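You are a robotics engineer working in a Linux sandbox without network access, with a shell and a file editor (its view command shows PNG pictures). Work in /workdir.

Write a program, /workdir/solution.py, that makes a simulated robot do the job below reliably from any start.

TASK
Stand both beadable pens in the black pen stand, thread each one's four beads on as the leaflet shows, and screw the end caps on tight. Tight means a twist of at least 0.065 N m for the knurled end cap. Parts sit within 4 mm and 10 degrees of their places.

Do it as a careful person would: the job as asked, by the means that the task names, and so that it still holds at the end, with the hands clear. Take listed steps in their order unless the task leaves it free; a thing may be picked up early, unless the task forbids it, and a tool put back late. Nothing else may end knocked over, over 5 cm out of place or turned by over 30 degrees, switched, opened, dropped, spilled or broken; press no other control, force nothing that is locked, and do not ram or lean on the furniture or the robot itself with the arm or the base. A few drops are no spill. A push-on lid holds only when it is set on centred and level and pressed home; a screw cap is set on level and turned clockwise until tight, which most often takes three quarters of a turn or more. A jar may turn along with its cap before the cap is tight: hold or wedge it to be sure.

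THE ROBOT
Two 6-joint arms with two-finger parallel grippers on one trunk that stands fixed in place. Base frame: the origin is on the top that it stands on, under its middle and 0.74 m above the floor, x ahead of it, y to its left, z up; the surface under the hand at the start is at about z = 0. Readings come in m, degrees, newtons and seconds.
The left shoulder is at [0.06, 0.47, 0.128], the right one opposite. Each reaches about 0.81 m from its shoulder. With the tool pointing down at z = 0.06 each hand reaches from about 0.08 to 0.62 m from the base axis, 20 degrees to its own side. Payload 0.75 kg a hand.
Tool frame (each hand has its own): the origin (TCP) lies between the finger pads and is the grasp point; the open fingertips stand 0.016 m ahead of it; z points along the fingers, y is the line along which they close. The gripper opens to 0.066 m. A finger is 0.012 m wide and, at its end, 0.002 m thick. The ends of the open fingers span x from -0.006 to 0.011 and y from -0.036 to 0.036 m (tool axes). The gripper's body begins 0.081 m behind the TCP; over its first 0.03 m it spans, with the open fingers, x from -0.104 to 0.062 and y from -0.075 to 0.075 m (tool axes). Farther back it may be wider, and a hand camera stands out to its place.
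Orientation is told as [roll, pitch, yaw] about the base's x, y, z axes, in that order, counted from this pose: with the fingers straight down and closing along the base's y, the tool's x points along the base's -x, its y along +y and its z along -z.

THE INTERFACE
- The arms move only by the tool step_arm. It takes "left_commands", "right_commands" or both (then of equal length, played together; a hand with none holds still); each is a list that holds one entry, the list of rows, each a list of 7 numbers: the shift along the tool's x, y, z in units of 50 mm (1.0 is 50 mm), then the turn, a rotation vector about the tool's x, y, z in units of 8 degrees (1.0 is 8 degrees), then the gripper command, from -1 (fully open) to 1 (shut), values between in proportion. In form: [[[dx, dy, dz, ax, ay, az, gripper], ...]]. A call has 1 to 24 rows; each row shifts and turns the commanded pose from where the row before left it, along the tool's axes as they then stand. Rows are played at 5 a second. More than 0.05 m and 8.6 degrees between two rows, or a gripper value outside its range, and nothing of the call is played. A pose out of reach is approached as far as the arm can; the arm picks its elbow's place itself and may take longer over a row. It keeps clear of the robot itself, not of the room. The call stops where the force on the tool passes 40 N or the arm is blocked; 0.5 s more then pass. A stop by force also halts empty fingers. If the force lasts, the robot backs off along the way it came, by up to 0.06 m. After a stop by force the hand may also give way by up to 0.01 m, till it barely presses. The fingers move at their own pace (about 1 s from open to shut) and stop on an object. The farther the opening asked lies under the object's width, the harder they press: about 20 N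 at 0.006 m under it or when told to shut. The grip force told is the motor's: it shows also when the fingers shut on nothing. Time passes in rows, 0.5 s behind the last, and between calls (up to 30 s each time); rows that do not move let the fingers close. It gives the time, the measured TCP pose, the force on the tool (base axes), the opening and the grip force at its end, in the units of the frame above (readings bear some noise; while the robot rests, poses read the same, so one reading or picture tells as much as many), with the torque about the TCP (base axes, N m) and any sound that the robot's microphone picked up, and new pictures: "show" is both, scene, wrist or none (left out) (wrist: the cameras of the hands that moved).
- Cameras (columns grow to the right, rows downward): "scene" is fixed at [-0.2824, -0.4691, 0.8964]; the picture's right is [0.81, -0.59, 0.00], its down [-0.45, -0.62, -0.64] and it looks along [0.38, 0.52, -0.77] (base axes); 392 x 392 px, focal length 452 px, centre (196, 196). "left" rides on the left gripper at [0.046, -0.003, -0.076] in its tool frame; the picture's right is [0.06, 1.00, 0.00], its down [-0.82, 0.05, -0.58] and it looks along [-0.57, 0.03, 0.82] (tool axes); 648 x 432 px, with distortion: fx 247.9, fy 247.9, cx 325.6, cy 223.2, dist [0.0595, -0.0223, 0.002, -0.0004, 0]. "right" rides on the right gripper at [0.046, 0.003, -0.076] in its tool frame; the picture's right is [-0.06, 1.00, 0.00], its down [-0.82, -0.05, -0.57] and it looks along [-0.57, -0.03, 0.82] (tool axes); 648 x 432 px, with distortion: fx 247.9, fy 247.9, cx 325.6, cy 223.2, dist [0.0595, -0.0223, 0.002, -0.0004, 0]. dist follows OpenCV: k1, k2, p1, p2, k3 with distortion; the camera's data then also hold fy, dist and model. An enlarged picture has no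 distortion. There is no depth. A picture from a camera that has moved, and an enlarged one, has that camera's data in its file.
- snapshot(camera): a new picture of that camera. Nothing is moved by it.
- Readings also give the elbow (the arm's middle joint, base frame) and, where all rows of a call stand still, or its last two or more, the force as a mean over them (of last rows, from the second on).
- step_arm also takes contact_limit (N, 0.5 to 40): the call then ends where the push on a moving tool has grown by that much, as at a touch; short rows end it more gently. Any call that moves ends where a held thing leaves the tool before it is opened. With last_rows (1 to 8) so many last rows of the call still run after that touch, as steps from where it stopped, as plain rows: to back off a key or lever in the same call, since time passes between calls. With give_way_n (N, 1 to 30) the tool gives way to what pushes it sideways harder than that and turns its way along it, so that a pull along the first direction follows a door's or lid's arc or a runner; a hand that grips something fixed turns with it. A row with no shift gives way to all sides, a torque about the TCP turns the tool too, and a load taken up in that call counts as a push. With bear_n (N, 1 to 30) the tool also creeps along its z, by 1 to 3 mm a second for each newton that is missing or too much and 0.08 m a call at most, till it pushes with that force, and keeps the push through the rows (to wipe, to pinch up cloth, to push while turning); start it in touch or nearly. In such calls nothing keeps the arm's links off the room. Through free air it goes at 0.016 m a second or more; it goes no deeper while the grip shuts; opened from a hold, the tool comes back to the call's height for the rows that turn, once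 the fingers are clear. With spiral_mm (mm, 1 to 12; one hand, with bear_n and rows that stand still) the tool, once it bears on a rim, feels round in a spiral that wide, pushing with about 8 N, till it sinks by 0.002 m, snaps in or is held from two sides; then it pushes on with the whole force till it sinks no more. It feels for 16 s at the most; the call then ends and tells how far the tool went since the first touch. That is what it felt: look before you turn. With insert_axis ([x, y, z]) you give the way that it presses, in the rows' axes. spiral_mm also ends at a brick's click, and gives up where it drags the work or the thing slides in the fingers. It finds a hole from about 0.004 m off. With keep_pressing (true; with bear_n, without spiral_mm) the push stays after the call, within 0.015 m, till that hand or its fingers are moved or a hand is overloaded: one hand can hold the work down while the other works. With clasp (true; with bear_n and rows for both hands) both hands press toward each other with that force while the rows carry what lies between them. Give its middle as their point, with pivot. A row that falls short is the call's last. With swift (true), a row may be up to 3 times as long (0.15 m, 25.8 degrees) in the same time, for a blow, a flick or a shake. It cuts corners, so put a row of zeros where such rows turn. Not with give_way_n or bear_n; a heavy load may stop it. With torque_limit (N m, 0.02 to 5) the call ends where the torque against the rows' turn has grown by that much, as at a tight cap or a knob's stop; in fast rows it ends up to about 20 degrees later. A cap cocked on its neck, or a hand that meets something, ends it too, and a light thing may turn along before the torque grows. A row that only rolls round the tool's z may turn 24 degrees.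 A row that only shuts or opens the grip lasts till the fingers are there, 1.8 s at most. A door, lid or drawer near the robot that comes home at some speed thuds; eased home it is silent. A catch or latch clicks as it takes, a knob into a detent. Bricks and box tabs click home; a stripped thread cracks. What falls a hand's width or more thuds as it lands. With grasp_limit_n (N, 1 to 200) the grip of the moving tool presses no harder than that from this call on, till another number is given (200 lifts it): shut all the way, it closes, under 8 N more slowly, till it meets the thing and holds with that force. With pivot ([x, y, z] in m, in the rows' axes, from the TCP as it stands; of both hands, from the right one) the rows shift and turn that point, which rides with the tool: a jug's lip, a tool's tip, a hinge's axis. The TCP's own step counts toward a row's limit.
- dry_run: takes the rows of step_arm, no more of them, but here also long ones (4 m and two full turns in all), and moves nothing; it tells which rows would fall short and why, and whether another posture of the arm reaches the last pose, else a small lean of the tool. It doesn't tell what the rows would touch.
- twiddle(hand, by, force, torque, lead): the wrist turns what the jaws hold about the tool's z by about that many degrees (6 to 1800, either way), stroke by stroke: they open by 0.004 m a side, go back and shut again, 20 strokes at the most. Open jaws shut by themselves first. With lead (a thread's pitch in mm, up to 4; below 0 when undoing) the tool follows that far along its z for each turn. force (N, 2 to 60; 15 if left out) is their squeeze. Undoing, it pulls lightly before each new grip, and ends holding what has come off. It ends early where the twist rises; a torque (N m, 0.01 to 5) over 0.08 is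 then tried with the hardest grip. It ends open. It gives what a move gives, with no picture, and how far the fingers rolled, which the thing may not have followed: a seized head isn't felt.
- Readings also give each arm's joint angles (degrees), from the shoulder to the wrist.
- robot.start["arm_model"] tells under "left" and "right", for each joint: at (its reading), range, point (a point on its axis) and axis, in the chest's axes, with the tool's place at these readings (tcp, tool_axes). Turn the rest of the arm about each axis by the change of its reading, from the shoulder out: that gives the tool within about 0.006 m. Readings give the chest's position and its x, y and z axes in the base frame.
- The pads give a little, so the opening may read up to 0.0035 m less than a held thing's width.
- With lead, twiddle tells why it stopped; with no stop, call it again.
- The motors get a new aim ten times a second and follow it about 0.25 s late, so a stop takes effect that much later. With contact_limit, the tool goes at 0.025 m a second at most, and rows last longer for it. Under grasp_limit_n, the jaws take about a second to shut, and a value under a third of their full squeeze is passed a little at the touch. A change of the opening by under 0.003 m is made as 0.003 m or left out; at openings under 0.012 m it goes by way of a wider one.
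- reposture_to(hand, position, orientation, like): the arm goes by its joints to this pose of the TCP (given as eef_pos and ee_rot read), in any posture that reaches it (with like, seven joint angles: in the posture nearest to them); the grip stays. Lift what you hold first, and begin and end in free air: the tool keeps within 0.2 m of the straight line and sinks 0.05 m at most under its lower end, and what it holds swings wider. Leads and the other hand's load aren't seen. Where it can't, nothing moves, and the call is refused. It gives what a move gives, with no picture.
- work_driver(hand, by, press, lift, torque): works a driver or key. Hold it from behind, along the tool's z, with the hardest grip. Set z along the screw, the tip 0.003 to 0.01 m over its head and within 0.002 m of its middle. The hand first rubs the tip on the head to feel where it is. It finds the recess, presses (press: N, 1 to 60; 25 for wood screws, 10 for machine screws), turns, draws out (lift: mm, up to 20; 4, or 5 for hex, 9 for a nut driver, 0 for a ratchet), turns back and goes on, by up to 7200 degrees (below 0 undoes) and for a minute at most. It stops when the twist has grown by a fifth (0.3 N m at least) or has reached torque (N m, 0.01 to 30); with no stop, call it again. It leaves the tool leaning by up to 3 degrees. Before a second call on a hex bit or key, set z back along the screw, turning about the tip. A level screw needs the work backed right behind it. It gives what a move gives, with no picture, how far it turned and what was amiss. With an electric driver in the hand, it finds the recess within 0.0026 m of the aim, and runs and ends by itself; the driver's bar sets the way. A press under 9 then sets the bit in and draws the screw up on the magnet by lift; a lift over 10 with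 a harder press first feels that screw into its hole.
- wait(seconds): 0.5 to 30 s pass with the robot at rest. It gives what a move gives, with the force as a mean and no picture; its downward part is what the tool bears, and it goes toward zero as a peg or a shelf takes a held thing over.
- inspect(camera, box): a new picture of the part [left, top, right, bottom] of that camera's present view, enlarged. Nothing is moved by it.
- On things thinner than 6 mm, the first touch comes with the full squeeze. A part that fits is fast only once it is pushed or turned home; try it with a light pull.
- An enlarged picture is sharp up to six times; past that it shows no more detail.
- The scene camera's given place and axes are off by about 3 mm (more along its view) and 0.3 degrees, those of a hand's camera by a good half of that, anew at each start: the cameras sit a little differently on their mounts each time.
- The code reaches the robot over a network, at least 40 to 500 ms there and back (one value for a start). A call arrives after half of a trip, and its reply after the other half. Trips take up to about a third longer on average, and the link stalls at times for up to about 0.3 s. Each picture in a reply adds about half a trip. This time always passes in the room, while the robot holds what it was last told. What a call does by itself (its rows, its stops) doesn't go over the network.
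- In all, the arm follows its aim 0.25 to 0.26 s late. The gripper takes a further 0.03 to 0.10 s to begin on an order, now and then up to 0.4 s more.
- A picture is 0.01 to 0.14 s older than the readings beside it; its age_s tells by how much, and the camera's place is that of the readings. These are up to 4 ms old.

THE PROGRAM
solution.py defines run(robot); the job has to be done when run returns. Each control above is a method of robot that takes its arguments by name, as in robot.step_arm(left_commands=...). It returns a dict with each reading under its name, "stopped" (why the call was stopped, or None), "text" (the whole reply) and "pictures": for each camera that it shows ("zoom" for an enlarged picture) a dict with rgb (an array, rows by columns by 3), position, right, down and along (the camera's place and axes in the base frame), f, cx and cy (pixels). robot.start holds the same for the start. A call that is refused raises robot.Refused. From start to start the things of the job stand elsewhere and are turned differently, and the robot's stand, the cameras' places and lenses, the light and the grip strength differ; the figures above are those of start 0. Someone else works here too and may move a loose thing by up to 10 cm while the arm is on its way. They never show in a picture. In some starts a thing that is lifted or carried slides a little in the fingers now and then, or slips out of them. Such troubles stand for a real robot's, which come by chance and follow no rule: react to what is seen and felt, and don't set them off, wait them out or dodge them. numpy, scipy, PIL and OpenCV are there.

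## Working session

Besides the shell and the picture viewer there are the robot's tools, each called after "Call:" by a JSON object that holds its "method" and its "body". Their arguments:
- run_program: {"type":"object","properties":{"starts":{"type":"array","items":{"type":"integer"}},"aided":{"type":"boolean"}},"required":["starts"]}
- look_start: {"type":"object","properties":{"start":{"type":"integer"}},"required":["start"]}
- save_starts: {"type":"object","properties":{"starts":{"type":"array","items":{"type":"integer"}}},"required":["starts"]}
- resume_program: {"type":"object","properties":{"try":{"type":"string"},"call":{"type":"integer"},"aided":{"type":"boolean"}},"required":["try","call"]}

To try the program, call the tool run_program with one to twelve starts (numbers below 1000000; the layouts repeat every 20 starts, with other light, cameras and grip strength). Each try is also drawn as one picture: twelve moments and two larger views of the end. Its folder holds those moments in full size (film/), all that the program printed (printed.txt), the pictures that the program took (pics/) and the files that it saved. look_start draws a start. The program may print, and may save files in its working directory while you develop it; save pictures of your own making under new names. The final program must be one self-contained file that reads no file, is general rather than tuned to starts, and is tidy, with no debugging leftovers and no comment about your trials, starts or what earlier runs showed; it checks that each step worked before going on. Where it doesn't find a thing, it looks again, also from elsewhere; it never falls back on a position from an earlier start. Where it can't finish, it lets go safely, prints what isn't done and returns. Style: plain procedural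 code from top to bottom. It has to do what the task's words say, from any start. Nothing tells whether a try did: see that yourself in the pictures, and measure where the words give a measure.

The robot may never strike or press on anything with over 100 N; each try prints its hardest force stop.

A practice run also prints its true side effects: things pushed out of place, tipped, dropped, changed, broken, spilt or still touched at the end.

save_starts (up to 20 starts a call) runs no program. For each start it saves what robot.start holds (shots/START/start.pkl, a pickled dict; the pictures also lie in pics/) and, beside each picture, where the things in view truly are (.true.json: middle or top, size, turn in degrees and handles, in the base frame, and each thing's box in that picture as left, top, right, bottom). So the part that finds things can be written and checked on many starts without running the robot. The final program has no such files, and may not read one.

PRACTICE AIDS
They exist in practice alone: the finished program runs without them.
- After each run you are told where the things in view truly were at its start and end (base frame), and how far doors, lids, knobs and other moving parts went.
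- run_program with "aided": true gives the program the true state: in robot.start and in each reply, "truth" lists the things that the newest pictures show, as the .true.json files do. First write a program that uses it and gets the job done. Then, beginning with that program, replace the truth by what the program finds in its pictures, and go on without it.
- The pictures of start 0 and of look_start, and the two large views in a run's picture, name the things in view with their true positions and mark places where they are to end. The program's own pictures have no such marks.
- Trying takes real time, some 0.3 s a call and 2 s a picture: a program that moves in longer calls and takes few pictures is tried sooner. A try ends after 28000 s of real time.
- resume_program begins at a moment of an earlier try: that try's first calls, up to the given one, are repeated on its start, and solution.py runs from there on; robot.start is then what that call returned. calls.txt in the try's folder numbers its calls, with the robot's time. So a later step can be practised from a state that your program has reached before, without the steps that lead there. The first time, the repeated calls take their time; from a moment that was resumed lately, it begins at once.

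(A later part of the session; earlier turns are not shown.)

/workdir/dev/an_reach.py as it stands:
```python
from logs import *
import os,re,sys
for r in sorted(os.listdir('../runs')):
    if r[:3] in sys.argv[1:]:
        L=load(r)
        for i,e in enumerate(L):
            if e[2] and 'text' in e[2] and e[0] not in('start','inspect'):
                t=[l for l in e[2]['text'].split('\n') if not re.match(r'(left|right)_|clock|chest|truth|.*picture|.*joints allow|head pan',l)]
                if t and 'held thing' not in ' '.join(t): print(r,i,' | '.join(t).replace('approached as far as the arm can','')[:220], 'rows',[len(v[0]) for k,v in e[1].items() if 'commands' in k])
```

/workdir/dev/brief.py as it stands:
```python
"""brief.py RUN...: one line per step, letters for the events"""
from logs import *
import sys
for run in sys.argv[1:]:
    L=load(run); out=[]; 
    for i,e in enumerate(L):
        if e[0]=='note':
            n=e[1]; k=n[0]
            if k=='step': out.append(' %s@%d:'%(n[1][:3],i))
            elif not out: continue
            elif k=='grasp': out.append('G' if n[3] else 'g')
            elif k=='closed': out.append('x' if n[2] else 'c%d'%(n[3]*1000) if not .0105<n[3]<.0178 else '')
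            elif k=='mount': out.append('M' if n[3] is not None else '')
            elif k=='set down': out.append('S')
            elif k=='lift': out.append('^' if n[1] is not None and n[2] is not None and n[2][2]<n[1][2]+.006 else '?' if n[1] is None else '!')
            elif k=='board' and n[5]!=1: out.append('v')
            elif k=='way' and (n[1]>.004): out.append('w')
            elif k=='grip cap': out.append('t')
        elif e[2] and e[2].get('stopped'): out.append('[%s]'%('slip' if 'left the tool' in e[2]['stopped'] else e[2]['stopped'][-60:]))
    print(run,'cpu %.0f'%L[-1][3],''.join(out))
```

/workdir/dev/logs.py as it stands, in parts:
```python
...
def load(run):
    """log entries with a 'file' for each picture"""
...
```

```bash
cd /workdir/dev; tail -n +261 src/50_find.py; cat src/60_handle.py
```

```text
    """Sets the stand's pose if it shows near a guess; tells whether it does."""
    guesses = [compose(guess, level_pose(0, 0, 0, rad(yaw))) for yaw in np.arange(-4.5, 5, 1.5)]
    pose, share = seek(views, STAND, guesses, (7, 7, 0), [2 * MM, 2 * MM, MM, 0.003, 0.003, 0.02])
    note("stand", 0, share, pose)
    if share > 0.45:
        world["stand"] = level_pose(*pose[0][:2], 0, turn_of(pose[1])[2])
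        for pen in world["pens"]:
            if pen["seated"]:
                pen["pose"] = seat_of(world, pen)
    return share > 0.45


def find_stand(world, views, centre, extent):
    guess, score = find_rectangle(views, (0.056, 0.14), 0.048, centre, extent, rad(np.arange(-60, 61, 3)))
    return score > 0.4 and sight_stand(world, views, guess)


def seat_of(world, pen):
    return compose(world["stand"], (np.array([0, pen["hole"], 0.048]), np.eye(3)))


def refind_stand(robot, world, arm):
    """Looks for the stand anew, from three sides."""
    centre, views = world["stand"][0] if world["stand"] else workplace(world), []
    for lean in (-0.3 * X, 0.3 * Y, -0.3 * Y):
        if go_and_face(robot, world, arm, centre + Z * 0.15, 0.22, lambda way, q: 4 * norm(way - unit(Z + lean))):
            views.append(past_load(look(robot, arm)))
    return bool(views) and find_stand(world, views, centre, (0.3, 0.3))


def holes(world):
    """The poses of a pen that stands in one of the holes."""
    blocks = [compose(board, level_pose(0.058, 0, 0.05, 0)) for board in world["boards"].values()]
    return blocks + [seat_of(world, pen) for pen in world["pens"]]


def pen_views(robot, world, arm, middle, radius, count):
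    """Slanting views of all that is within a radius of a point, each from another side."""
    views = []

    def dislike(way, q):
        return 4 * way[2] + sum(3 * max(1 - norm(way - unit(view["camera"][0] - middle)) / 0.9, 0) for view in views)

    while len(views) < count and go_and_face(robot, world, arm, middle, 0.12 + radius, dislike):
        views.append(past_load(look(robot, arm, middle, radius)))
    return views


def colour_mask(view, name):
    """1 where the view shows patches of that colour."""
    index = colour_index(view["arm"], cv2.GaussianBlur(view["rgb"].astype(np.float32), (0, 0), 1))
    mask = np.array([colour == name for colour, _, _ in COLOURS])[index] & (view["hidden"] == 0)
    return cv2.morphologyEx(mask.astype(np.uint8), cv2.MORPH_OPEN, np.ones((3, 3)))


def pen_guesses(world, views, pen, point):
    """The poses that a pen near a point may have, going by where the views show its colour: in a hole, or either way
    along that streak. Each comes with whether it is in a hole."""
    cells = (np.mgrid[-22:23, -22:23, :35].reshape(3, -1).T * 3 * MM + point * [1, 1, 0]).reshape(45, -1, 3)
    masks = [cv2.dilate(colour_mask(view, pen["name"]), np.ones((5, 5))) for view in views]
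    votes = sum(sample(mask, project(view, cells)) for view, mask in zip(views, masks))
    counts = [np.sum(votes >= least) for least in (3, 2)]
    if not views or counts[1] < 40:
        return []
    cells = cells[votes >= (3 if counts[0] >= 40 else 2)]
    cells = cells[norm(cells - np.median(cells, 0)) < 0.05]
    middle = cells.mean(0)
    axis = np.linalg.svd(cells - middle, full_matrices=False)[2][0]
    guesses = [(hole, True) for hole in holes(world) if norm(spread(hole, Z * BARREL) - middle) < 0.02]
    for way in [axis, -axis] + [Z] * bool(middle[2] > 0.05):
        top = np.percentile((cells - middle) @ way, 99)
        guesses.append(((middle + way * (top - BARREL_TOP), turn_between(Z, way)), False))
    return guesses


def examine_pen(robot, world, arm, pen, point):
    """Looks for the pen round a point, from three sides, and sets its pose; tells whether it is there."""
    hole = min(holes(world), key=lambda hole: norm((hole[0] - point)[:2]))
    pen["pose"] = hole if norm((hole[0] - point)[:2]) < 0.035 else level_pose(*point[:2], floor_under(world, point), 0)
    views = pen_views(robot, world, employ(robot, world, arm), spread(pen["pose"], Z * 0.035), 0.1, 3)
    pen.update(pose=None, seated=False, sure=False)
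    for guess, sunk in pen_guesses(world, views, pen, point):
        pen["sunk"] = sunk
        pose, share = sight_pen(views, pen, guess, 0 if sunk else 12)
        if share > 0.45 and not sunk:
            pose, share = max((fit(views, shape_of(pen), compose(pose, level_pose(0, 0, 0, roll)), [MM] * 3 + [0.05] * 3, 1.2 * MM)[:2]
                               for roll in rad(np.arange(0, 90, 10))), key=lambda option: option[1])
        note("found pen", pen["name"], guess, pose, share, sunk)
        if share > 0.55:
            pen.update(pose=pose, sure=True, seated=sunk and norm(pose[0] - seat_of(world, pen)[0]) < 0.01)
            body = stacked(boxes_of(pen))
            world["parts"] = [part for part in world["parts"] if gaps(np.r_[part["pose"][0], 0][None], body).min() > 0]
            break
    return pen["sure"]


def pen_spots(world, view, pen):
    """The places on the table where a view shows patches that have the pen's colour and about its size."""
    mask = colour_mask(past_boxes(view, fixtures(world)), pen["name"])
    _, _, sizes, middles = cv2.connectedComponentsWithStats(cv2.morphologyEx(mask, cv2.MORPH_CLOSE, np.ones((11, 11))))
    eye, R = view["camera"]
    rays = np.c_[(middles[1:] - view["centre"]) / view["f"], np.ones(len(middles) - 1)] @ R.T
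    spots = eye + rays * (0.02 - eye[2]) / np.minimum(rays[:, 2:], -0.1)
    areas = sizes[1:, 4] * (norm(spots - eye) / view["f"] / MM) ** 2
    return [spots[k] for k in np.argsort(-areas) if 90 < areas[k] < 1600][:2]


def locate_pen(robot, world, pen, near):
    """The pen, after as much looking as it takes; or None."""
    if pen["sure"] or examine_pen(robot, world, nearer_arm(world, near), pen, near):
        return pen
    for place in search_points(world, near):
        view = survey(robot, world, *place)
        for spot in pen_spots(world, view, pen) if view else []:
            if examine_pen(robot, world, nearer_arm(world, spot), pen, spot):
                return pen
    return None


# Taking things and setting them down. The fingers always close level and, where they can, across the thing's axis.
# A held thing's lean is the tool's pitch at which its axis would stand upright.

HOLDS = {"round": (3, 0, 10), "faceted": (3, 0, 11), "spacer": (3, 0, 14), "cap": (3, 0, 11), "pen": (3, 0, 8)}
WIDTHS = {"round": (0.012, 0.0183), "faceted": (0.011, 0.0185), "spacer": (0.004, 0.0154), "cap": (0.01, 0.015), "pen": (0.008, 0.0125)}
TOPPLING = {"round": 22, "faceted": 28, "spacer": 40, "cap": 36}  # let go at a greater tilt, a part falls onto its side
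SQUEEZE = 15
PITCHES = np.arange(-50, 41, 10)
YAWS = np.arange(0, 360, 15)


def middle_of(thing, pose):
    return spread(pose, Z * BARREL * (thing["form"] == "pen"))


def right_way_up(thing, in_hand):
    """Beads go on either way up, so their axis is taken to point toward the wrist."""
    flip = thing["form"] not in ("cap", "pen") and in_hand[1][:, 2] @ [-0.2, 0, 1] > 0
    return in_hand[0], in_hand[1] @ DOWN if flip else in_hand[1]


def lean_and_skew(in_hand):
    axis = in_hand[1][:, 2]
    return deg(np.arctan2(axis[0], -axis[2])), deg(np.arcsin(min(abs(axis[1]), 1)))


def tilt_cost(thing, tilt):
    """How much work is left with a thing that is set down at this tilt."""
    if thing["form"] == "pen":
        return abs(tilt - 90) / 5
    off_end = tilt if thing["form"] == "cap" else min(tilt, 180 - tilt)
    return off_end / 20 if off_end < TOPPLING[thing["form"]] else 3 + abs(tilt - 90) / 30


def approach(thing, pose):
    """The poses by which the tool comes to a thing; to a standing pen it comes from above its rod."""
    back = shifted(pose, pose[1][:, 2] * -0.035)
    stands = thing["form"] == "pen" and thing["pose"] is not None and thing["pose"][1][2, 2] > 0.9
    return [shifted(back, Z * 0.065)] * bool(stands) + [back, shifted(pose, pose[1][:, 2] * -0.012), pose]


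def setbacks(thing, arm, R):
    """How often this arm, turned about like this, has failed with the thing."""
    return sum(name == arm["name"] and norm(turn_of(R @ other.T)) < rad(22) for name, other in thing["failures"])


def fitting_in(world, arm, thing, pose, boxes):
    """How awkward it is to open and shut the fingers round a thing, with the pose and the opening that it takes.
    A finger that catches one of a board's pins would drag the board along."""
    best = np.inf, pose, None
    for extra, opening in ((0, 0.032), (0.6, 0.025)):
        balls = np.unique(np.vstack([hand_balls(width) for width in (opening, 0.022, WIDTHS[thing["form"]][1])]), axis=0)
        for higher in (0, 1.5, 3.5):
            at = shifted(pose, Z * higher * MM)
            cost = extra + higher / 4 + 4 * max(1 - gaps(moved_balls(at, balls), stacked(pins(world))).min() / 0.005, 0) ** 2
            if cost < best[0]:
                cost += trouble(arm, [shifted(at, Z * 0.04), *approach(thing, at)], balls, boxes)
                best = min(best, (cost, at, opening), key=lambda option: option[0])
    return best


def choose_grasp(world, thing, pen):
    """The easiest way to take a thing and get on with it: how awkward it is, and the arm, the tool's pose and the opening."""
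    form, axis, options = thing["form"], thing["pose"][1][:, 2], []
    for arm in world["arms"]:
        for yaw in YAWS + deg(np.arctan2(axis[1], axis[0])):
            for pitch in PITCHES:
                pose = holding(np.multiply(HOLDS[form], MM), middle_of(thing, thing["pose"]), tool_turn(yaw, pitch))
                in_hand = right_way_up(thing, compose(inverse(pose), thing["pose"]))
                lean, skew = lean_and_skew(in_hand)
                if form == "pen" and (skew > 18 or 12 < lean < 38 or abs(lean) > 120):
                    continue
                left = np.cos(rad(skew)) * np.cos(rad(lean - np.clip(lean, -45, 40)))
                detour = 4 + (0 if form == "pen" else tilt_cost(thing, deg(np.arccos(left))))
                cost = strain(arm, joints_for(arm, pose)) + (pitch / 45) ** 2 + min(skew, 30) / 20 + 0.2 * arm["parked"]
                cost += setbacks(thing, arm, pose[1]) + 4 * (18 < skew < 72 and form != "round")
                options.append((cost + (0 if can_mount(thing, in_hand) else detour), cost, detour, arm, pose, in_hand))
    best, boxes, onward = (np.inf, None), obstacles(world, thing), {}
    for least, cost, detour, arm, pose, in_hand in sorted(options, key=lambda option: option[0]):
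        if least >= best[0]:
            break
        key = arm["name"], *np.round(in_hand[1][:, 0 if form == "pen" else 2:].ravel() * 20)
        if key not in onward:
            onward[key] = choose_mounting(world, arm, thing, in_hand, pen)[0]
        cost += min(onward[key], detour)
        if cost < best[0]:
            awkward, pose, opening = fitting_in(world, arm, thing, pose, boxes)
            best = min(best, (cost + awkward, (arm, pose, opening)), key=lambda option: option[0])
    return best


def sight_thing(robot, arm, thing, pose):
    """The exact pose of a pen or part near an expected one, from where the hand is; None if it isn't there."""
    if thing["form"] != "pen":
        return sight_part(look(robot, arm, pose[0], 0.02), thing, pose)
    held = thing is arm["load"]
    view = look(robot, arm, pen_points(pose, PEN_POINT, 0.05 if held else ROD_TIP), 0.016)
    for slid in (0, -0.01, 0.01) if held else (0,):
        found, share = sight_pen([view], thing, shifted(pose, pose[1][:, 2] * slid), 12 if held else 0)
        if share > 0.5:
            return found
    return None


def holds(arm):
    narrowest, widest = WIDTHS[arm["load"]["form"]] if arm["load"] else (0, 0)
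    return narrowest < arm["width"] < widest


def sight_load(robot, arm):
    """Sets how the load lies in the fingers; tells whether it was seen there. One picture tells little about depth
    and about small turns of a part, so these count by half."""
    load, tool = arm["load"], tool_pose(arm)
    found = sight_thing(robot, arm, load, compose(tool, load["in_hand"])) if holds(arm) else None
    if found:
        point, R = right_way_up(load, compose(inverse(tool), found))
        ray, before = unit(middle_of(load, (point, R)) - arm["camera"][0]), load["in_hand"][1][:, 2]
        if load["form"] != "pen" and angle_between(R[:, 2], before) < 10:
            R = turn_between(R[:, 2], unit(R[:, 2] + before)) @ R
        load["in_hand"] = point - 0.5 * ray * ((point - load["in_hand"][0]) @ ray), R
        note("load", load["name"], load["in_hand"], arm["width"])
    return found is not None


def lifts_alone(robot, world, arm, thing):
    """Lifts the gripped thing a little, and tells whether the board stayed down. If it didn't, as when one of its
    pins is caught, the hand goes down again."""
    point = thing["pose"][0]
    if not thing["snags"] and gaps(np.r_[point, 9 * MM][None], stacked(pins(world))).min() > 6 * MM:
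        return True
    start, before = tool_pose(arm), follow_board(world, look(robot, arm), point)
    slide(robot, arm, shifted(start, Z * 0.016))
    after = follow_board({"boards": dict(world["boards"])}, look(robot, arm), point)
    note("lift", before, after)
    if (not thing["snags"]) if before is None else (after is not None and after[2] < before[2] + 6 * MM):
        return True
    thing["snags"].append(point)
    slide(robot, arm, start)
    return False


def pick(robot, world, thing, arm, pose, opening):
    """Takes a thing with the tool at a pose, and lifts it; tells whether it did."""
    fix_aim(robot, employ(robot, world, arm))
    set_opening(robot, arm, opening)
    found = not travel(robot, world, arm, approach(thing, pose)[0]) and sight_thing(robot, arm, thing, thing["pose"])
    if not found:
        return False
    shift = middle_of(thing, found) - middle_of(thing, thing["pose"])
    shift[2] = np.clip(shift[2], -0.5 * MM, 3 * MM)
    *_, near, pose = approach(thing, shifted(pose, shift))
    thing["pose"], hold = found, np.multiply(HOLDS[thing["form"]], MM)
    stopped = move_through(robot, arm, approach(thing, pose)[1:-1])
    if not stopped:
        trim(robot, arm, hold, spread(near, hold), 2 * MM, 3 * MM)
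        error = trim(robot, arm, hold, spread(pose, hold), 1.2 * MM, 1.2 * MM)
        stopped = norm(error) > 3.5 * MM
    if not stopped:
        set_opening(robot, arm, 0.0, grasp_limit_n=SQUEEZE)
    note("closed", thing["name"], stopped, arm["width"], compose(inverse(tool_pose(arm)), found))
    (point, R), (narrowest, widest) = compose(inverse(tool_pose(arm)), found), WIDTHS[thing["form"]]
    if stopped or not narrowest < arm["width"] < widest or not lifts_alone(robot, world, arm, thing):
        withdraw(robot, arm, thing, opening)
        return False
    if lean_and_skew((point, R))[1] < 30 and thing["form"] != "round":
        R = turn_between(R[:, 2], unit(R[:, 2] * [1, 0, 1])) @ R
    point = point - Y * middle_of(thing, (point, R))[1]
    thing.update(in_hand=right_way_up(thing, (point, R)), pose=None, sunk=False)
    arm["load"] = thing
    rise(robot, arm, pose[0][2] + (0.06 if thing["form"] == "pen" else 0.04))
    sight_load(robot, arm)
    return True


def rise(robot, arm, height):
    """Lifts the tool straight up to a height."""
    pose = tool_pose(arm)
    return slide(robot, arm, shifted(pose, Z * max(height - pose[0][2], 0)))


def move_through(robot, arm, poses):
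    for pose in poses:
        stopped = slide(robot, arm, pose)
        if stopped:
            return stopped
    return None


def withdraw(robot, arm, thing, opening):
    """Opens the fingers and draws them back the way they came."""
    arm["load"] = None
    set_opening(robot, arm, opening)
    move_through(robot, arm, approach(thing, tool_pose(arm))[-3::-1])


def free_spots(world, arm, pen):
    """Level, free places by the boards that this arm and the one by the pen both reach, with how poor each is, best first."""
    spots = table_grid(workplace(world), (0.32, 0.68), 0.02, 0).reshape(-1, 3)
    spots[:, 2] = floor_under(world, spots)
    size = 70 if arm["load"]["form"] == "pen" else 18
    level = np.all([floor_under(world, spots + step) == spots[:, 2] for step in ring(size, 0, 12)], 0) & (spots[:, 2] < 0.02)
    boxes, balls = obstacles(world), np.c_[spots + Z * 0.01, 0 * spots[:, 0]]
    room = gaps(balls, boxes)[:, 1 + len(world["boards"]):].min(1) - size * MM
    costs = np.where(level & (room > 0.005), 1.5 * np.maximum(1 - room / 0.04, 0) + 0.4 * (spots[:, 2] == 0), np.inf)
    costs += 20 * np.maximum(0.1 - gaps(balls, stacked(fixtures(world))).min(1), 0) + 2 * norm(spots - tool_pose(arm)[0])
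    for hand in (arm, nearer_arm(world, seat_of(world, pen)[0])):
        costs += (np.maximum(np.abs(norm((spots - hand["base"][0])[:, :2]) - 0.39) - 0.11, 0) / 0.06) ** 2
    chosen = []
    for k in np.argsort(costs):
        if len(chosen) < 8 and costs[k] < np.inf and all(norm(spots[k] - spot) > 0.05 for _, spot in chosen):
            chosen.append((costs[k] + 2 * sum(norm(spots[k] - other) < 0.04 for other in arm["load"]["places"]), spots[k]))
    return chosen


def placing_on(world, arm, spot, pen):
    """The best way to put the load on a spot: how awkward it is, the tool's pose and the opening."""
    thing, options = arm["load"], []
    in_hand, outward = thing["in_hand"], unit((spot - nearer_arm(world, seat_of(world, pen)[0])["base"][0]) * [1, 1, 0])
    for R in (tool_turn(yaw, pitch) for yaw in YAWS for pitch in [*PITCHES, np.clip(lean_and_skew(in_hand)[0], -50, 40)]):
        turned = R @ in_hand[1]
        cost = tilt_cost(thing, angle_between(turned[:, 2], Z)) + 2 * abs(turned[:, 2] @ outward) + 0.5 * (1 + R[2, 2])
        target = (spot + Z * (lowest(thing, turned) + 0.8 * MM)) - (middle_of(thing, (0, turned)) * [1, 1, 0])
        options.append((cost, holding(in_hand[0], target, R)))
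    best, boxes = (np.inf, None, None), obstacles(world)
    for cost, pose in sorted(options, key=lambda option: option[0]):
        if cost < best[0] and cost + strain(arm, joints_for(arm, pose)) < best[0]:
            awkward, pose, opening = fitting_in(world, arm, thing, pose, boxes)
            best = min(best, (cost + awkward, pose, opening), key=lambda option: option[0])
    return best


def set_down(robot, world, arm, pen):
    """Puts the load on a free spot, where and as it is easiest to take next time; tells whether it did."""
    thing, options = arm["load"], []
    for poor, spot in free_spots(world, arm, pen):
        awkward, pose, opening = placing_on(world, arm, spot, pen)
        if pose:
            onward = choose_grasp(world, {**thing, "pose": compose(pose, thing["in_hand"])}, pen)[0]
            options.append((poor + awkward + min(onward, 20), pose, opening))
    for cost, pose, opening in sorted(options, key=lambda option: option[0])[:3]:
        note("set down", thing["name"], (cost, (pose, opening)))
        if holds(arm) and not travel(robot, world, arm, shifted(pose, Z * 0.03)) and holds(arm):
            hold = thing["in_hand"][0]
            slide(robot, arm, shifted(pose, Z * 0.01))
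            trim(robot, arm, hold, spread(pose, hold), 3 * MM, 1.2 * MM)
            thing["pose"] = compose(tool_pose(arm), thing["in_hand"])
            thing["places"].append(thing["pose"][0])
            withdraw(robot, arm, thing, opening)
            return True
    return False
```

```bash
cd /workdir/dev; cat src/70_mount.py src/75_screw.py src/80_run.py
```

```text
# Putting the pens into the stand, and the beads and caps onto the pens

ROD_VIEWS = np.array([[-30, -30, 33], [-30, 30, 33], [0, 0, 33]]) * MM


def can_mount(thing, in_hand):
    lean, skew = lean_and_skew(in_hand)
    return abs(lean) < 55 if thing["form"] == "pen" else -16 < lean < 51 and skew < 12


def over_rod(pen, point, R, offset):
    """The tool's pose that has a point of it at an offset from the rod's tip, counted in the tool's level axes."""
    return holding(point, spread(pen["pose"], Z * ROD_TIP) + offset @ [unit(np.cross(Z, R[:, 1])), R[:, 1], Z], R)


def release_height(part, pen):
    """How high on the pen the part's middle is when the fingers leave it."""
    if part["form"] == "cap":
        return ROD_TIP + MM
    return max(stack_height(pen) + HALF_HEIGHT[part["form"]] + 3 * MM, ROD_TIP - 0.014)


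def choose_mounting(world, arm, thing, in_hand, pen):
    """How awkward it is to put a thing, so held, in its place, and the tool's rotation for that."""
    if not can_mount(thing, in_hand):
        return np.inf, None
    lean = lean_and_skew(in_hand)[0]
    R = tool_turn(0, lean)
    R = turn_between(R @ in_hand[1][:, 2], Z) @ R
    boxes, balls, options = obstacles(world, pen), hand_balls(0.03), []
    if thing["form"] == "pen":
        seat = seat_of(world, pen)
        for quarter in range(4):
            pose = compose((seat[0], seat[1] @ turn(Z * quarter * np.pi / 2)), inverse(in_hand))
            options.append([shifted(pose, Z * height) for height in (0.1, 0.05, 0)])
    else:
        for yaw in YAWS:
            offsets = [*ROD_VIEWS, Z * (release_height(thing, pen) - ROD_TIP)]
            options.append([over_rod(pen, in_hand[0], turn(Z * rad(yaw)) @ R, offset) for offset in offsets])
    best = np.inf, None
    for poses in options:
        q = joints_for(arm, poses[-1])
        cost = (lean / 45) ** 2 + 0.2 * (q[5] ** 2 + q[3] ** 2) + 5 * norm((poses[-1][0] - arm["base"][0])[:2]) ** 2 - 0.6
        cost = max(cost, 0) + 0.5 * setbacks(thing, arm, poses[0][1])
        if cost + strain(arm, q) < best[0]:
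            best = min(best, (cost + trouble(arm, poses, balls, boxes), poses[0][1]), key=lambda option: option[0])
    return best


def lower(robot, arm, point, R, targets):
    """Takes a point of the tool exactly over the first target, and then down through the others, for as long as
    nothing holds it up. Tells whether it got to the last."""
    if slide(robot, arm, holding(point, targets[0] + Z * 4 * MM, R)):
        return False
    for number, target in enumerate(targets):
        error = trim(robot, arm, point, target, 2.5 * MM if number else 0.7 * MM, 1.6 * MM)
        note("lower", error, None, arm["width"], arm["reply"][arm["name"] + "_force"])
        if norm(error) > 3.2 * MM or not holds(arm):
            return False
    return True


def insert_pen(robot, world, arm, pen, R):
    """Stands the held pen in its hole; tells whether it sits there."""
    point = spread(pen["in_hand"], Z * PEN_POINT)
    if travel(robot, world, arm, holding(point, seat_of(world, pen)[0] + Z * 0.025, R)) or not sight_load(robot, arm):
        return False
    view = past_load(look(robot, arm, spread(world["stand"], STAND[0]["corners"]), 0.01))
    if not sight_stand(world, [view], world["stand"]):
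        refind_stand(robot, world, arm)
        return False
    seat, point = seat_of(world, pen), spread(pen["in_hand"], Z * PEN_POINT)
    R = min((seat[1] @ turn(Z * k * np.pi / 2) @ pen["in_hand"][1].T for k in range(4)), key=lambda other: norm(turn_of(other @ R.T)))
    if lower(robot, arm, point, R, [seat[0] + Z * depth * MM for depth in (4, -7, -13, -19)]):
        slide(robot, arm, holding(point, seat[0] - Z * 0.033, R), 0.008)
    held = compose(tool_pose(arm), pen["in_hand"])
    if not holds(arm) or held[0][2] > seat[0][2] + 0.032:
        rise(robot, arm, tool_pose(arm)[0][2] + 0.02)
        return False
    pen["pose"] = held
    set_opening(robot, arm, 0.017)
    take_readings(arm, robot.wait(seconds=0.5))
    withdraw(robot, arm, pen, 0.032)
    return examine_pen(robot, world, arm, pen, seat[0]) and pen["seated"]


def on_pen(robot, world, arm, part, pen):
    """Whether the part shows on top of the pen's stack, from where the hand is or else from the side."""
    pose = spread(pen["pose"], Z * (stack_height(pen) + HALF_HEIGHT[part["form"]])), pen["pose"][1]
    if sight_part(look(robot, arm, pose[0], 0.02), part, pose, 1.3):
        return True
    return any(sight_part(view, part, pose, 1.3) for view in pen_views(robot, world, arm, pose[0], 0.05, 3))


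def thread_part(robot, world, arm, pen, R):
    """Takes the held bead or cap down over the pen's rod and lets it go; tells whether it did."""
    part, views = arm["load"], []
    for offset in ROD_VIEWS:
        goal = over_rod(pen, part["in_hand"][0], R, offset)
        if (slide(robot, arm, goal) if views else travel(robot, world, arm, goal)) or not holds(arm):
            return False
        views.append(past_load(look(robot, arm, pen_points(pen["pose"], stack_height(pen) - 0.015), 0.016)))
    pose, share = sight_pen(views, pen, pen["pose"], 0)
    if share < 0.33:
        refind_stand(robot, world, arm)
        return False
    pen["pose"] = pose
    if not sight_load(robot, arm) or angle_between(R @ part["in_hand"][1][:, 2], Z) > 7:
        return False
    half, last = HALF_HEIGHT[part["form"]], release_height(part, pen)
    mouth = spread(part["in_hand"], -Z * half)
    heights = [ROD_TIP + depth * MM for depth in (3.5, -3.5, -11) if ROD_TIP + depth * MM > last - half + 2 * MM] + [last - half]
    threaded = lower(robot, arm, mouth, R, [spread(pose, Z * height) for height in heights])
    if threaded:
        set_opening(robot, arm, 0.03)
    rise(robot, arm, spread(pose, Z * ROD_TIP)[2] + 0.037)
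    return threaded


# Screwing the caps tight. The fingers come from above and the wrist alone rolls. Twists are counted beyond the
# wrist's own friction.

CAP_HOLD = Z * 13 * MM
STROKES = 10


def roll(robot, arm, degrees):
    """Rolls the wrist clockwise; gives the twist that it then bears, or None if it was stopped."""
    steps = np.linspace(0, rad(degrees), int(abs(degrees) / 13) + 2)[1:]
    stopped = play(robot, arm, [arm["aim"] + np.eye(6)[5] * step for step in steps])
    return None if stopped else arm["reply"][arm["name"] + "_moment"][2]


def stroke_over(world, arm, pen, point):
    """The postures of the longest roll that the arm can make with its fingers round a point."""
    q, boxes, runs = joints_for(arm, holding(CAP_HOLD, point, DOWN)), obstacles(world, pen), [[]]
    for angle in range(-156, 145, 12):
        rolled = np.r_[q[:5], rad(angle)]
        if strain(arm, rolled) < np.inf and clearance(arm, rolled, hand_balls(0.03), boxes) > 5 * MM:
            runs[-1].append(rolled)
        else:
            runs.append([])
    return max(runs, key=len)


def ease_of(arm, stroke):
    """How well an arm suits a stroke: the longer the better, and the elbow should stay bent on the way in and out."""
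    if len(stroke) < 6:
        return -np.inf
    elbow = deg(joints_for(arm, shifted(pose_at(arm, stroke[0]), Z * 0.035))[2])
    return len(stroke) - 5 * arm["parked"] - 0.4 * max(45 - elbow, 0)


def turn_cap(robot, arm, point, first, last, friction):
    """Turns the cap at a point, in strokes between two angles of the wrist, till the twist has risen well over the
    0.065 N m that are asked for; tells whether it has. Single readings are too rough for that. A stroke also ends
    where the pads begin to slide off."""
    twists = [0.0] * 8
    for _ in range(STROKES):
        set_opening(robot, arm, 0.024)
        roll(robot, arm, first - deg(arm["aim"][5]))
        if norm(trim(robot, arm, CAP_HOLD, point, MM, 1.3 * MM)) > 3.5 * MM:
            return False
        set_opening(robot, arm, 0.0, grasp_limit_n=200)
        note("grip cap", arm["width"], point - spread(tool_pose(arm), CAP_HOLD))
        width = arm["width"]
        if not 11 * MM < width < 14 * MM:
            return False
        while deg(arm["aim"][5]) < last:
            twist = roll(robot, arm, 8 if max(twists[-1], np.mean(twists[-3:]) + 0.01) > 0.05 else 24)
            note("twist", deg(arm["q"][5]), twist, friction)
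            if twist is None or arm["width"] < width - 0.6 * MM:
                break
            twists.append(twist - friction)
            if any(np.mean(twists[-count:]) > least for count, least in ((2, 0.125), (5, 0.085), (8, 0.072))):
                return True
    return False


def tighten(robot, world, pen):
    """Screws down the cap that is on the pen and takes the hand off it; tells whether it is tight."""
    cap = pen["stack"][-1]
    for _ in range(4):
        pose = spread(pen["pose"], Z * (stack_height(pen) - HALF_HEIGHT["cap"] + MM)), pen["pose"][1]
        strokes = [(arm, stroke_over(world, arm, pen, pose[0])) for arm in world["arms"]]
        arm, stroke = max(strokes, key=lambda option: ease_of(*option))
        if len(stroke) < 6:
            return False
        set_opening(robot, employ(robot, world, arm), 0.03)
        if travel(robot, world, arm, shifted(pose_at(arm, stroke[len(stroke) // 2]), Z * 0.035)):
            continue
        found = sight_thing(robot, arm, cap, pose)
        if not found:
            refind_stand(robot, world, arm)
            continue
        ray = found[0] - compose(tool_pose(arm), arm["camera"])[0]
        point = found[0] + 0.5 * ray * (pose[0] - found[0])[2] / ray[2]
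        first, last = deg(stroke[0][5]), deg(stroke[-1][5])
        twists = [roll(robot, arm, 3) for _ in range(14)]
        if None in twists:
            continue
        roll(robot, arm, first - deg(arm["aim"][5]))
        slide(robot, arm, holding(CAP_HOLD, point + Z * 6 * MM, tool_pose(arm)[1]))
        tight = turn_cap(robot, arm, point, first, last, np.mean(twists))
        set_opening(robot, arm, 0.03)
        rise(robot, arm, point[2] + 0.05)
        if tight and sight_thing(robot, arm, cap, found):
            return True
    return False


# The job, in the leaflet's order

PENS = [("pink", 0.04), ("teal", -0.04)]
STEPS = [("blue", "teal"), ("purple", "pink"), ("yellow", "teal"), ("gold", "pink"), ("silver", "teal"), ("white", "pink"),
         ("green", "teal"), ("red", "pink"), ("cap", "teal"), ("cap", "pink")]
ATTEMPTS = 12


def mount(robot, world, name, pen):
    """Finds the pen or part of that name and puts it in its place, with whatever that takes; tells whether it did."""
    near, history = seat_of(world, pen)[0], {"failures": [], "places": [], "snags": []}
    for _ in range(ATTEMPTS):
        thing = locate_pen(robot, world, pen, near) if name == pen["name"] else locate(robot, world, name, near)
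        if not thing or thing.get("seated"):
            return bool(thing)
        near = thing["pose"][0]
        thing.update(history, sure=False)
        cost, choice = choose_grasp(world, thing, pen)
        note("grasp", thing["name"], cost, choice and (choice[0]["name"], *choice[1:]))
        if not choice:
            continue
        arm, pose, opening = choice
        if not pick(robot, world, thing, arm, pose, opening):
            if len(thing["snags"]) > 3:
                return False
            thing["failures"].append((arm["name"], pose[1]))
            survey(robot, world, near * [1, 1, 0], -0.35 * X)
            continue
        for _ in range(4):
            R = choose_mounting(world, arm, thing, thing["in_hand"], pen)[1] if holds(arm) else None
            note("mount", name, arm["name"], R, holds(arm))
            if R is None or (insert_pen if thing is pen else thread_part)(robot, world, arm, pen, R):
                break
            thing["failures"].append((arm["name"], R))
        if holds(arm) and not set_down(robot, world, arm, pen) and holds(arm):
            return False
        near = (tool_pose(arm) if arm["load"] else thing["pose"] or seat_of(world, pen))[0]
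        if arm["load"]:
            note("lost", name, near)
            forget(world, thing)
            arm["load"] = None
            set_opening(robot, arm, 0.03)
            take_readings(arm, robot.wait(seconds=1))
            if thing is pen:
                rise(robot, arm, 0.19)
            if thing is not pen and norm((near - pen["pose"][0])[:2]) < 0.06 and on_pen(robot, world, arm, thing, pen):
                pen["stack"].append(thing)
                return True
    return False


def note_pens(world, views):
    """Notes a pen in each board's block; the one that shows the more pink is the pink one."""
    def pinkness(hole):
        colours = [colour_within(view, spread(hole, np.vstack([ring(4, 10, 8), ring(4, 26, 8)]))) for view in views]
        return colours.count("pink") - colours.count("teal")

    for (name, hole), pose in zip(PENS, sorted(holes(world), key=pinkness, reverse=True)):
        world["pens"].append({"name": name, "form": "pen", "pose": pose, "hole": hole, "stack": [], "sunk": True,
                              "seated": False, "sure": True})


def do_job(robot, world):
    """Gives what is not done, or None."""
    views = calibrate(robot, world)
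    if not views:
        return "the boards or the leaflet were not found, so nothing was done"
    note_pens(world, views)
    if not find_stand(world, views, workplace(world), (0.2, 0.2)) and not refind_stand(robot, world, world["arms"][1]):
        return "the pen stand was not found, so nothing was done"
    for board in list(world["boards"].values())[::-1]:
        survey(robot, world, board[0], -0.35 * X)
    pens, loose = {pen["name"]: pen for pen in world["pens"]}, []
    for name, colour in [(name, name) for name in pens] + STEPS:
        note("step", name, colour)
        if not mount(robot, world, name, pens[colour]):
            return f"the job stopped at the step '{name}' for the {colour} pen"
        if name == "cap" and not tighten(robot, world, pens[colour]):
            loose.append(colour)
    return f"the cap of the {' and '.join(loose)} pen is not tight" if loose else None


def leave_off(robot, world, arm):
    """Takes the arm clear of the work; what it still holds it leaves on the table there."""
    park(robot, world, arm)
    if arm["parked"] and holds(arm):
        point, R = compose(tool_pose(arm), arm["load"]["in_hand"])
        slide(robot, arm, shifted(tool_pose(arm), Z * (lowest(arm["load"], R) + 3 * MM - point[2])))
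        withdraw(robot, arm, arm["load"], 0.032)


def run(robot):
    world = {"arms": [new_arm(robot, name) for name in ("left", "right")], "boards": {}, "stand": None, "leaflet": None,
             "pens": [], "parts": [], "sightings": []}
    note("world", world)
    try:
        for arm in world["arms"]:
            fix_aim(robot, arm)
            drive(robot, arm, [raised(arm, arm["q"], 0.32)])
        undone = do_job(robot, world)
    except robot.Refused as refusal:
        undone = f"the robot refused a call ({refusal}), and the job stopped there"
    for arm in world["arms"]:
        leave_off(robot, world, arm)
    print(f"Not done: {undone}." if undone else "Both pens are beaded and their caps are tight.")
```

```bash
cd /workdir/dev; R=$(ls ../runs | grep '^042'); python3 an_law.py $R 2>&1 | cut -c1-200 | tail -30; python3 an_reach.py 042 2>&1 | cut -c1-200 | head -20; python3 - <<'E' 2>&1 | head
from logs import *
import os
for r in sorted(os.listdir('../runs')):
    if r.startswith('042'):
        L=load(r); print(r, sum(1 for e in L if e[0]=='note' and e[1][0]=='refused'), end='; ')
E
```

```text
1006 F33 1015/4:3 1039/5:3 1063/4:7 1086/5:8 1094/5:11 1102/6:13 1110/7:15 1117/7:16
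1006 F33 1031/3:7 1054/3:4 1078/4:10 1085/3:11 1092/4:11 1099/4:13 1107/4:11 1114/6:12
1015 F27 1025/4:4 1049/3:5 1073/3:10 1081/3:9 1089/4:11 1097/4:11 1104/5:8 1112/5:16
1015 F27 1023/5:4 1046/5:3 1070/5:5 1091/6:8 1097/6:14 1104/7:14 1111/7:16 1118/8:18
1020 F20 1015/3:2 1039/2:5 1063/2:4 1087/3:9 1095/4:12 1102/4:11 1110/5:15 1114/5:14
1020 F20 1028/2:4 1052/3:6 1076/4:8 1084/4:7 1092/4:10 1099/5:13 1106/5:12 1112/6:16
1024 F30 1057/5:11 1065/5:6 1073/5:10 1081/6:10 1088/6:6 1091/6:12 1093/6:11 1099/7:10
1024 F30 1079/6:8 1087/7:5 1110/7:11 1112/7:11 1113/7:11 1113/6:11 1113/6:10 1116/8:15
1025 F23 1064/4:7 1088/5:10 1096/6:8 1103/7:15 1108/7:14 1109/7:9 1110/7:8 1110/6:11
1025 F23 1030/3:3 1055/3:6 1079/3:9 1086/4:8 1094/4:11 1102/5:10 1109/5:14 1114/5:16
1026 F28 1016/4:2 1040/4:0 1064/5:9 1072/5:10 1080/5:11 1088/6:10 1095/6:8 1103/7:16
1026 F28 1017/3:3 1042/3:4 1066/4:7 1090/5:10 1098/5:13 1106/6:13 1113/6:15 1121/6:13
1027 F33 1022/3:5 1047/3:1 1071/4:8 1079/4:9 1087/4:8 1094/5:7 1102/5:15 1110/6:14
1027 F34 1019/1:2 1042/1:5 1065/2:6 1088/2:10 1095/3:10 1103/4:13 1109/5:11 1116/5:20
1028 F33 1073/5:10 1080/6:10 1088/6:9 1096/6:9 1104/7:16 1112/7:14 1119/8:15 1127/8:18
1028 F33 1029/4:4 1053/4:6 1077/4:9 1085/5:8 1093/5:7 1101/6:12 1108/6:13 1116/7:15
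1029 F21 1091/5:10 1098/5:7 1100/6:6 1100/5:6 1101/5:6 1111/7:15 1116/7:14 1120/7:18
1029 F21 1010/3:5 1035/2:4 1059/2:6 1083/4:10 1090/4:14 1097/4:15 1105/5:13 1111/5:15
1031 F32 1025/4:3 1049/4:3 1072/5:7 1095/6:12 1102/6:8 1109/7:11 1117/8:18 1124/8:16
1031 F32 983/2:2 1008/2:3 1032/2:7 1056/3:7 1080/4:4 1104/6:10 1112/6:16 1120/7:22
1032 F20 1110/7:3 1111/8:15 1116/9:16 1113/6:- 1116/8:9 1116/7:6 1117/8:12 1119/9:18
1032 F21 1099/5:11 1099/5:6 1100/6:10 1106/7:9 1104/4:- 1106/6:8 1109/8:10 1116/8:17
1035 F33 1008/2:3 1032/2:1 1056/2:2 1081/3:7 1088/4:10 1096/4:10 1104/4:15 1112/5:14
1035 F33 1017/3:2 1041/2:6 1065/3:6 1088/4:13 1096/4:12 1104/5:7 1111/5:14 1118/6:15
042_start1035 54 left hand out of reach, : row 6 (row 6: the arm can't take that pose from this posture; short by 0.022 m and 7.0 degrees) rows [17]
042_start1006 0; 042_start1015 0; 042_start1020 0; 042_start1024 0; 042_start1025 0; 042_start1026 0; 042_start1027 0; 042_start1028 0; 042_start1029 0; 042_start1031 0; 042_start1032 0; 042_start1035 0; 
```

```bash
cd /workdir; ls runs | grep -E 'start(10|1010|30|1030)$'
```

```text
023_start10
027_start10
028_start10
029_start10
030_start10
031_start10
032_start10
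033_start10
034_start10
035_start10
036_start10
039_start1010
```

```bash
cd /workdir/dev; head -50 exp_pin6.py; echo ------; head -30 exp_pin5.py; echo; python3 brief.py 039_start1010 | head; ls ../shots/10 ../shots/10/pics 2>/dev/null | head -20; python3 - <<'E' | head -40
import json,glob
for f in sorted(glob.glob('/workdir/shots/10/pics/*scene*.true.json'))[:1]:
    d=json.load(open(f))
    for t in (d if isinstance(d,list) else d.get('things',d)):
        print(json.dumps(t)[:260])
E
```

```text
def _say(tag, arm):
    r = arm['reply']; n = arm['name']; p, R = tool_pose(arm)
    T = [(t['name'][:3], *[round(float(v), 1) for v in np.array(t['centre']) * 1000], t.get('yaw'), t.get('tilt')) for t in r.get('truth') or [] if 'yellow' in t['name'] or ('board' in t['name'] and t['centre'][1] > -0.1)]
    print(tag, np.round(p * 1000, 1), r[n + '_force'], r[n + '_moment'][2], 'w %.1f' % (arm['width'] * 1000), 'L', r['left_force'][2], (r['stopped'] or '')[:50], *T)

TIPS = np.array([3, 0, 16]) * MM

def resumed(robot, world, last):
    helper, arm = world['arms']
    set_opening(robot, arm, 0.0, grasp_limit_n=200); _say('shut', arm)
    start = tool_pose(arm)
    pin = min((box[0] for box in pins(world)), key=lambda pin: norm(pin - spread(start, Z * 0.011)))
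    pivot = spread(inverse(start), pin)
    R = Rotation.from_matrix(np.array([[0.31, 0.87, -0.37], [0.56, -0.48, -0.67], [-0.77, 0, -0.64]])).as_matrix()
    pose = np.array([0.2134, 0.1531, 0.0185]), R
    set_opening(robot, helper, 0.0)
    drive(robot, helper, [joints_for(helper, shifted(pose, np.array([0.03, 0.06, 0.08])))])
    for depth in (-25, -5, 5, 9):
        slide(robot, helper, shifted(pose, -Z * depth * MM)); _say('press %d' % depth, helper)
    def at(a, up): return joints_for(arm, holding(pivot, pin + Z * up * MM, turn(Z * rad(a)) @ start[1]))
    for cycle in range(14):
        up = (tool_pose(arm)[0][2] - start[0][2]) / MM + 5
        stopped = drive(robot, arm, [at(a, up) for k in range(3) for a in (-15, -30, -15, 0, 15, 30, 15, 0)])
        arm['reply']['truth'] = robot.inspect(camera='right', box=[200, 100, 450, 260]).get('truth')
        _say('cycle %d' % cycle, arm)
        if stopped or tool_pose(arm)[0][2] > start[0][2] + 0.013: break
    look(robot, arm, spread(tool_pose(arm), Z * 0.011), 0.03)
------
def _say(tag, arm):
    r = arm['reply']; n = arm['name']; p, R = tool_pose(arm)
    T = [(t['name'][:3], *[int(v) for v in np.array(t['centre']) * 1000], t.get('yaw'), t.get('tilt')) for t in r.get('truth') or [] if 'yellow' in t['name'] or ('board' in t['name'] and t['centre'][1] > -0.1)]
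    print(tag, np.round(p * 1000, 1), r[n + '_force'], r[n + '_moment'], 'w %.1f' % (arm['width'] * 1000), 'L', r['left_force'], (r['stopped'] or '')[:50], *T)

def resumed(robot, world, last):
    helper, arm = world['arms']
    set_opening(robot, arm, 0.0, grasp_limit_n=200)
    start = tool_pose(arm)
    pin = min((box[0] for box in pins(world)), key=lambda pin: norm(pin - spread(start, Z * 0.011)))
    pivot = spread(inverse(start), pin)
    way = np.array([0.45, -0.89, 0])
    def at(a, down, out): return joints_for(arm, holding(pivot, pin - Z * down * MM + way * out * MM, turn(Z * rad(a)) @ start[1]))
    for cycle in range(10):
        drive(robot, arm, [at(0, 22, 0)] + [at(30 * (-1) ** k, 22, 8 + 1.5 * k) for k in range(10)] + [at(0, 22, 22)])
        _say('pressed', arm)
        if arm['reply']['stopped']: break
        drive(robot, arm, [at(0, 0, 12), at(0, 0, 0)])
        arm['reply']['truth'] = T = robot.inspect(camera='right', box=[200, 100, 450, 260]).get('truth')
        y = [t for t in T if 'yellow' in t['name']][0]; b = [t for t in T if 'board' in t['name'] and t['centre'][1] > -0.1][0]
        pin_ = np.array(b['centre']) + turn(Z * rad(b['yaw'] + 90)) @ [-0.01, -0.026, 0]
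        print('  off %.1f' % (norm((y['centre'] - pin_)[:2]) * 1000), y['tilt'], b['centre'], b['yaw'])
    slide(robot, arm, shifted(tool_pose(arm), Z * 0.015))
    arm['reply']['truth'] = robot.inspect(camera='right', box=[200, 100, 450, 260]).get('truth'); _say('lifted', arm)

039_start1010 cpu 58  pin@131:GM tea@199:GM blu@265:GM pur@335:GM yel@404:G!vG!vG!vG!
../shots/10:
pics
start.pkl

../shots/10/pics:
000_left.json
000_left.png
000_left.true.json
000_right.json
000_right.png
000_right.true.json
000_scene.json
000_scene.png
000_scene.true.json
{"name": "black pen stand", "centre": [0.246, -0.069, 0.024], "size": [0.14, 0.056, 0.048], "yaw": 112.0, "tilt": 0, "foot_top_z": [0.0, 0.048], "box": [156, 216, 232, 260]}
{"name": "pink beadable pen", "centre": [0.258, 0.135, 0.078], "size": [0.019, 0.019, 0.136], "yaw": -90.0, "tilt": 0, "foot_top_z": [0.01, 0.146], "box": [114, 153, 123, 196]}
{"name": "purple round bead", "centre": [0.303, -0.279, 0.008], "size": [0.018, 0.018, 0.016], "yaw": 24.0, "tilt": 0, "foot_top_z": [0.0, 0.016], "box": [299, 263, 309, 273]}
{"name": "white faceted bead", "centre": [0.127, -0.218, 0.013], "size": [0.018, 0.018, 0.014], "yaw": 93.0, "tilt": 0, "foot_top_z": [0.006, 0.02], "box": [222, 302, 232, 313]}
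{"name": "red round bead", "centre": [0.234, 0.094, 0.014], "size": [0.018, 0.018, 0.016], "yaw": 177.0, "tilt": 0, "foot_top_z": [0.006, 0.022], "box": [123, 214, 131, 223]}
{"name": "teal beadable pen", "centre": [0.258, -0.245, 0.078], "size": [0.019, 0.019, 0.136], "yaw": -90.0, "tilt": 0, "foot_top_z": [0.01, 0.146], "box": [273, 211, 284, 259]}
{"name": "blue round bead", "centre": [0.173, 0.045, 0.008], "size": [0.018, 0.018, 0.016], "yaw": -6.0, "tilt": 0, "foot_top_z": [0.0, 0.016], "box": [121, 239, 131, 248]}
{"name": "yellow faceted bead", "centre": [0.193, 0.103, 0.013], "size": [0.018, 0.018, 0.014], "yaw": -158.0, "tilt": 3, "foot_top_z": [0.006, 0.021], "box": [106, 223, 115, 231]}
{"name": "silver spacer bead", "centre": [0.138, -0.277, 0.01], "size": [0.015, 0.015, 0.008], "yaw": 1.0, "tilt": 0, "foot_top_z": [0.006, 0.014], "box": [256, 315, 266, 324]}
{"name": "green round bead", "centre": [0.221, -0.187, 0.014], "size": [0.018, 0.018, 0.016], "yaw": 179.0, "tilt": 0, "foot_top_z": [0.006, 0.022], "box": [234, 266, 244, 276]}
{"name": "knurled end cap", "centre": [0.289, 0.122, 0.013], "size": [0.014, 0.014, 0.014], "yaw": -172.0, "tilt": 0, "foot_top_z": [0.006, 0.02], "box": [131, 199, 137, 208]}
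{"name": "knurled end cap", "centre": [0.122, -0.337, 0.007], "size": [0.014, 0.014, 0.014], "yaw": 179.0, "tilt": 90, "foot_top_z": [-0.003, 0.017], "box": [283, 336, 295, 348]}
{"name": "pink t-shirt", "centre": [0.462, -0.511, 0.026], "corners": [[0.351, -0.476, 0.005], [0.4, -0.59, 0.031], [0.561, -0.602, 0.007], [0.496, -0.401, 0.008]], "top_z": 0.073, "own_corners": [[0.48, -0.518, 0.001], [0.446, -0.46, 0.001], [0.424, -0.424, 0
{"name": "bead board", "centre": [0.2, -0.245, 0.025], "size": [0.16, 0.18, 0.05], "yaw": -90.0, "tilt": 0, "foot_top_z": [0.0, 0.05], "box": [195, 248, 324, 347]}
{"name": "beaded pens leaflet", "centre": [0.443, -0.163, 0.133], "size": [0.42, 0.193, 0.265], "yaw": -90.0, "tilt": 0, "foot_top_z": [0.0, 0.265], "box": [177, 72, 392, 277]}
{"name": "folded teal t-shirt", "centre": [0.397, 0.828, 0.031], "size": [0.189, 0.229, 0.021], "yaw": -90.0, "tilt": 0, "foot_top_z": [0.021, 0.042], "box": [0, 99, 18, 114]}
```

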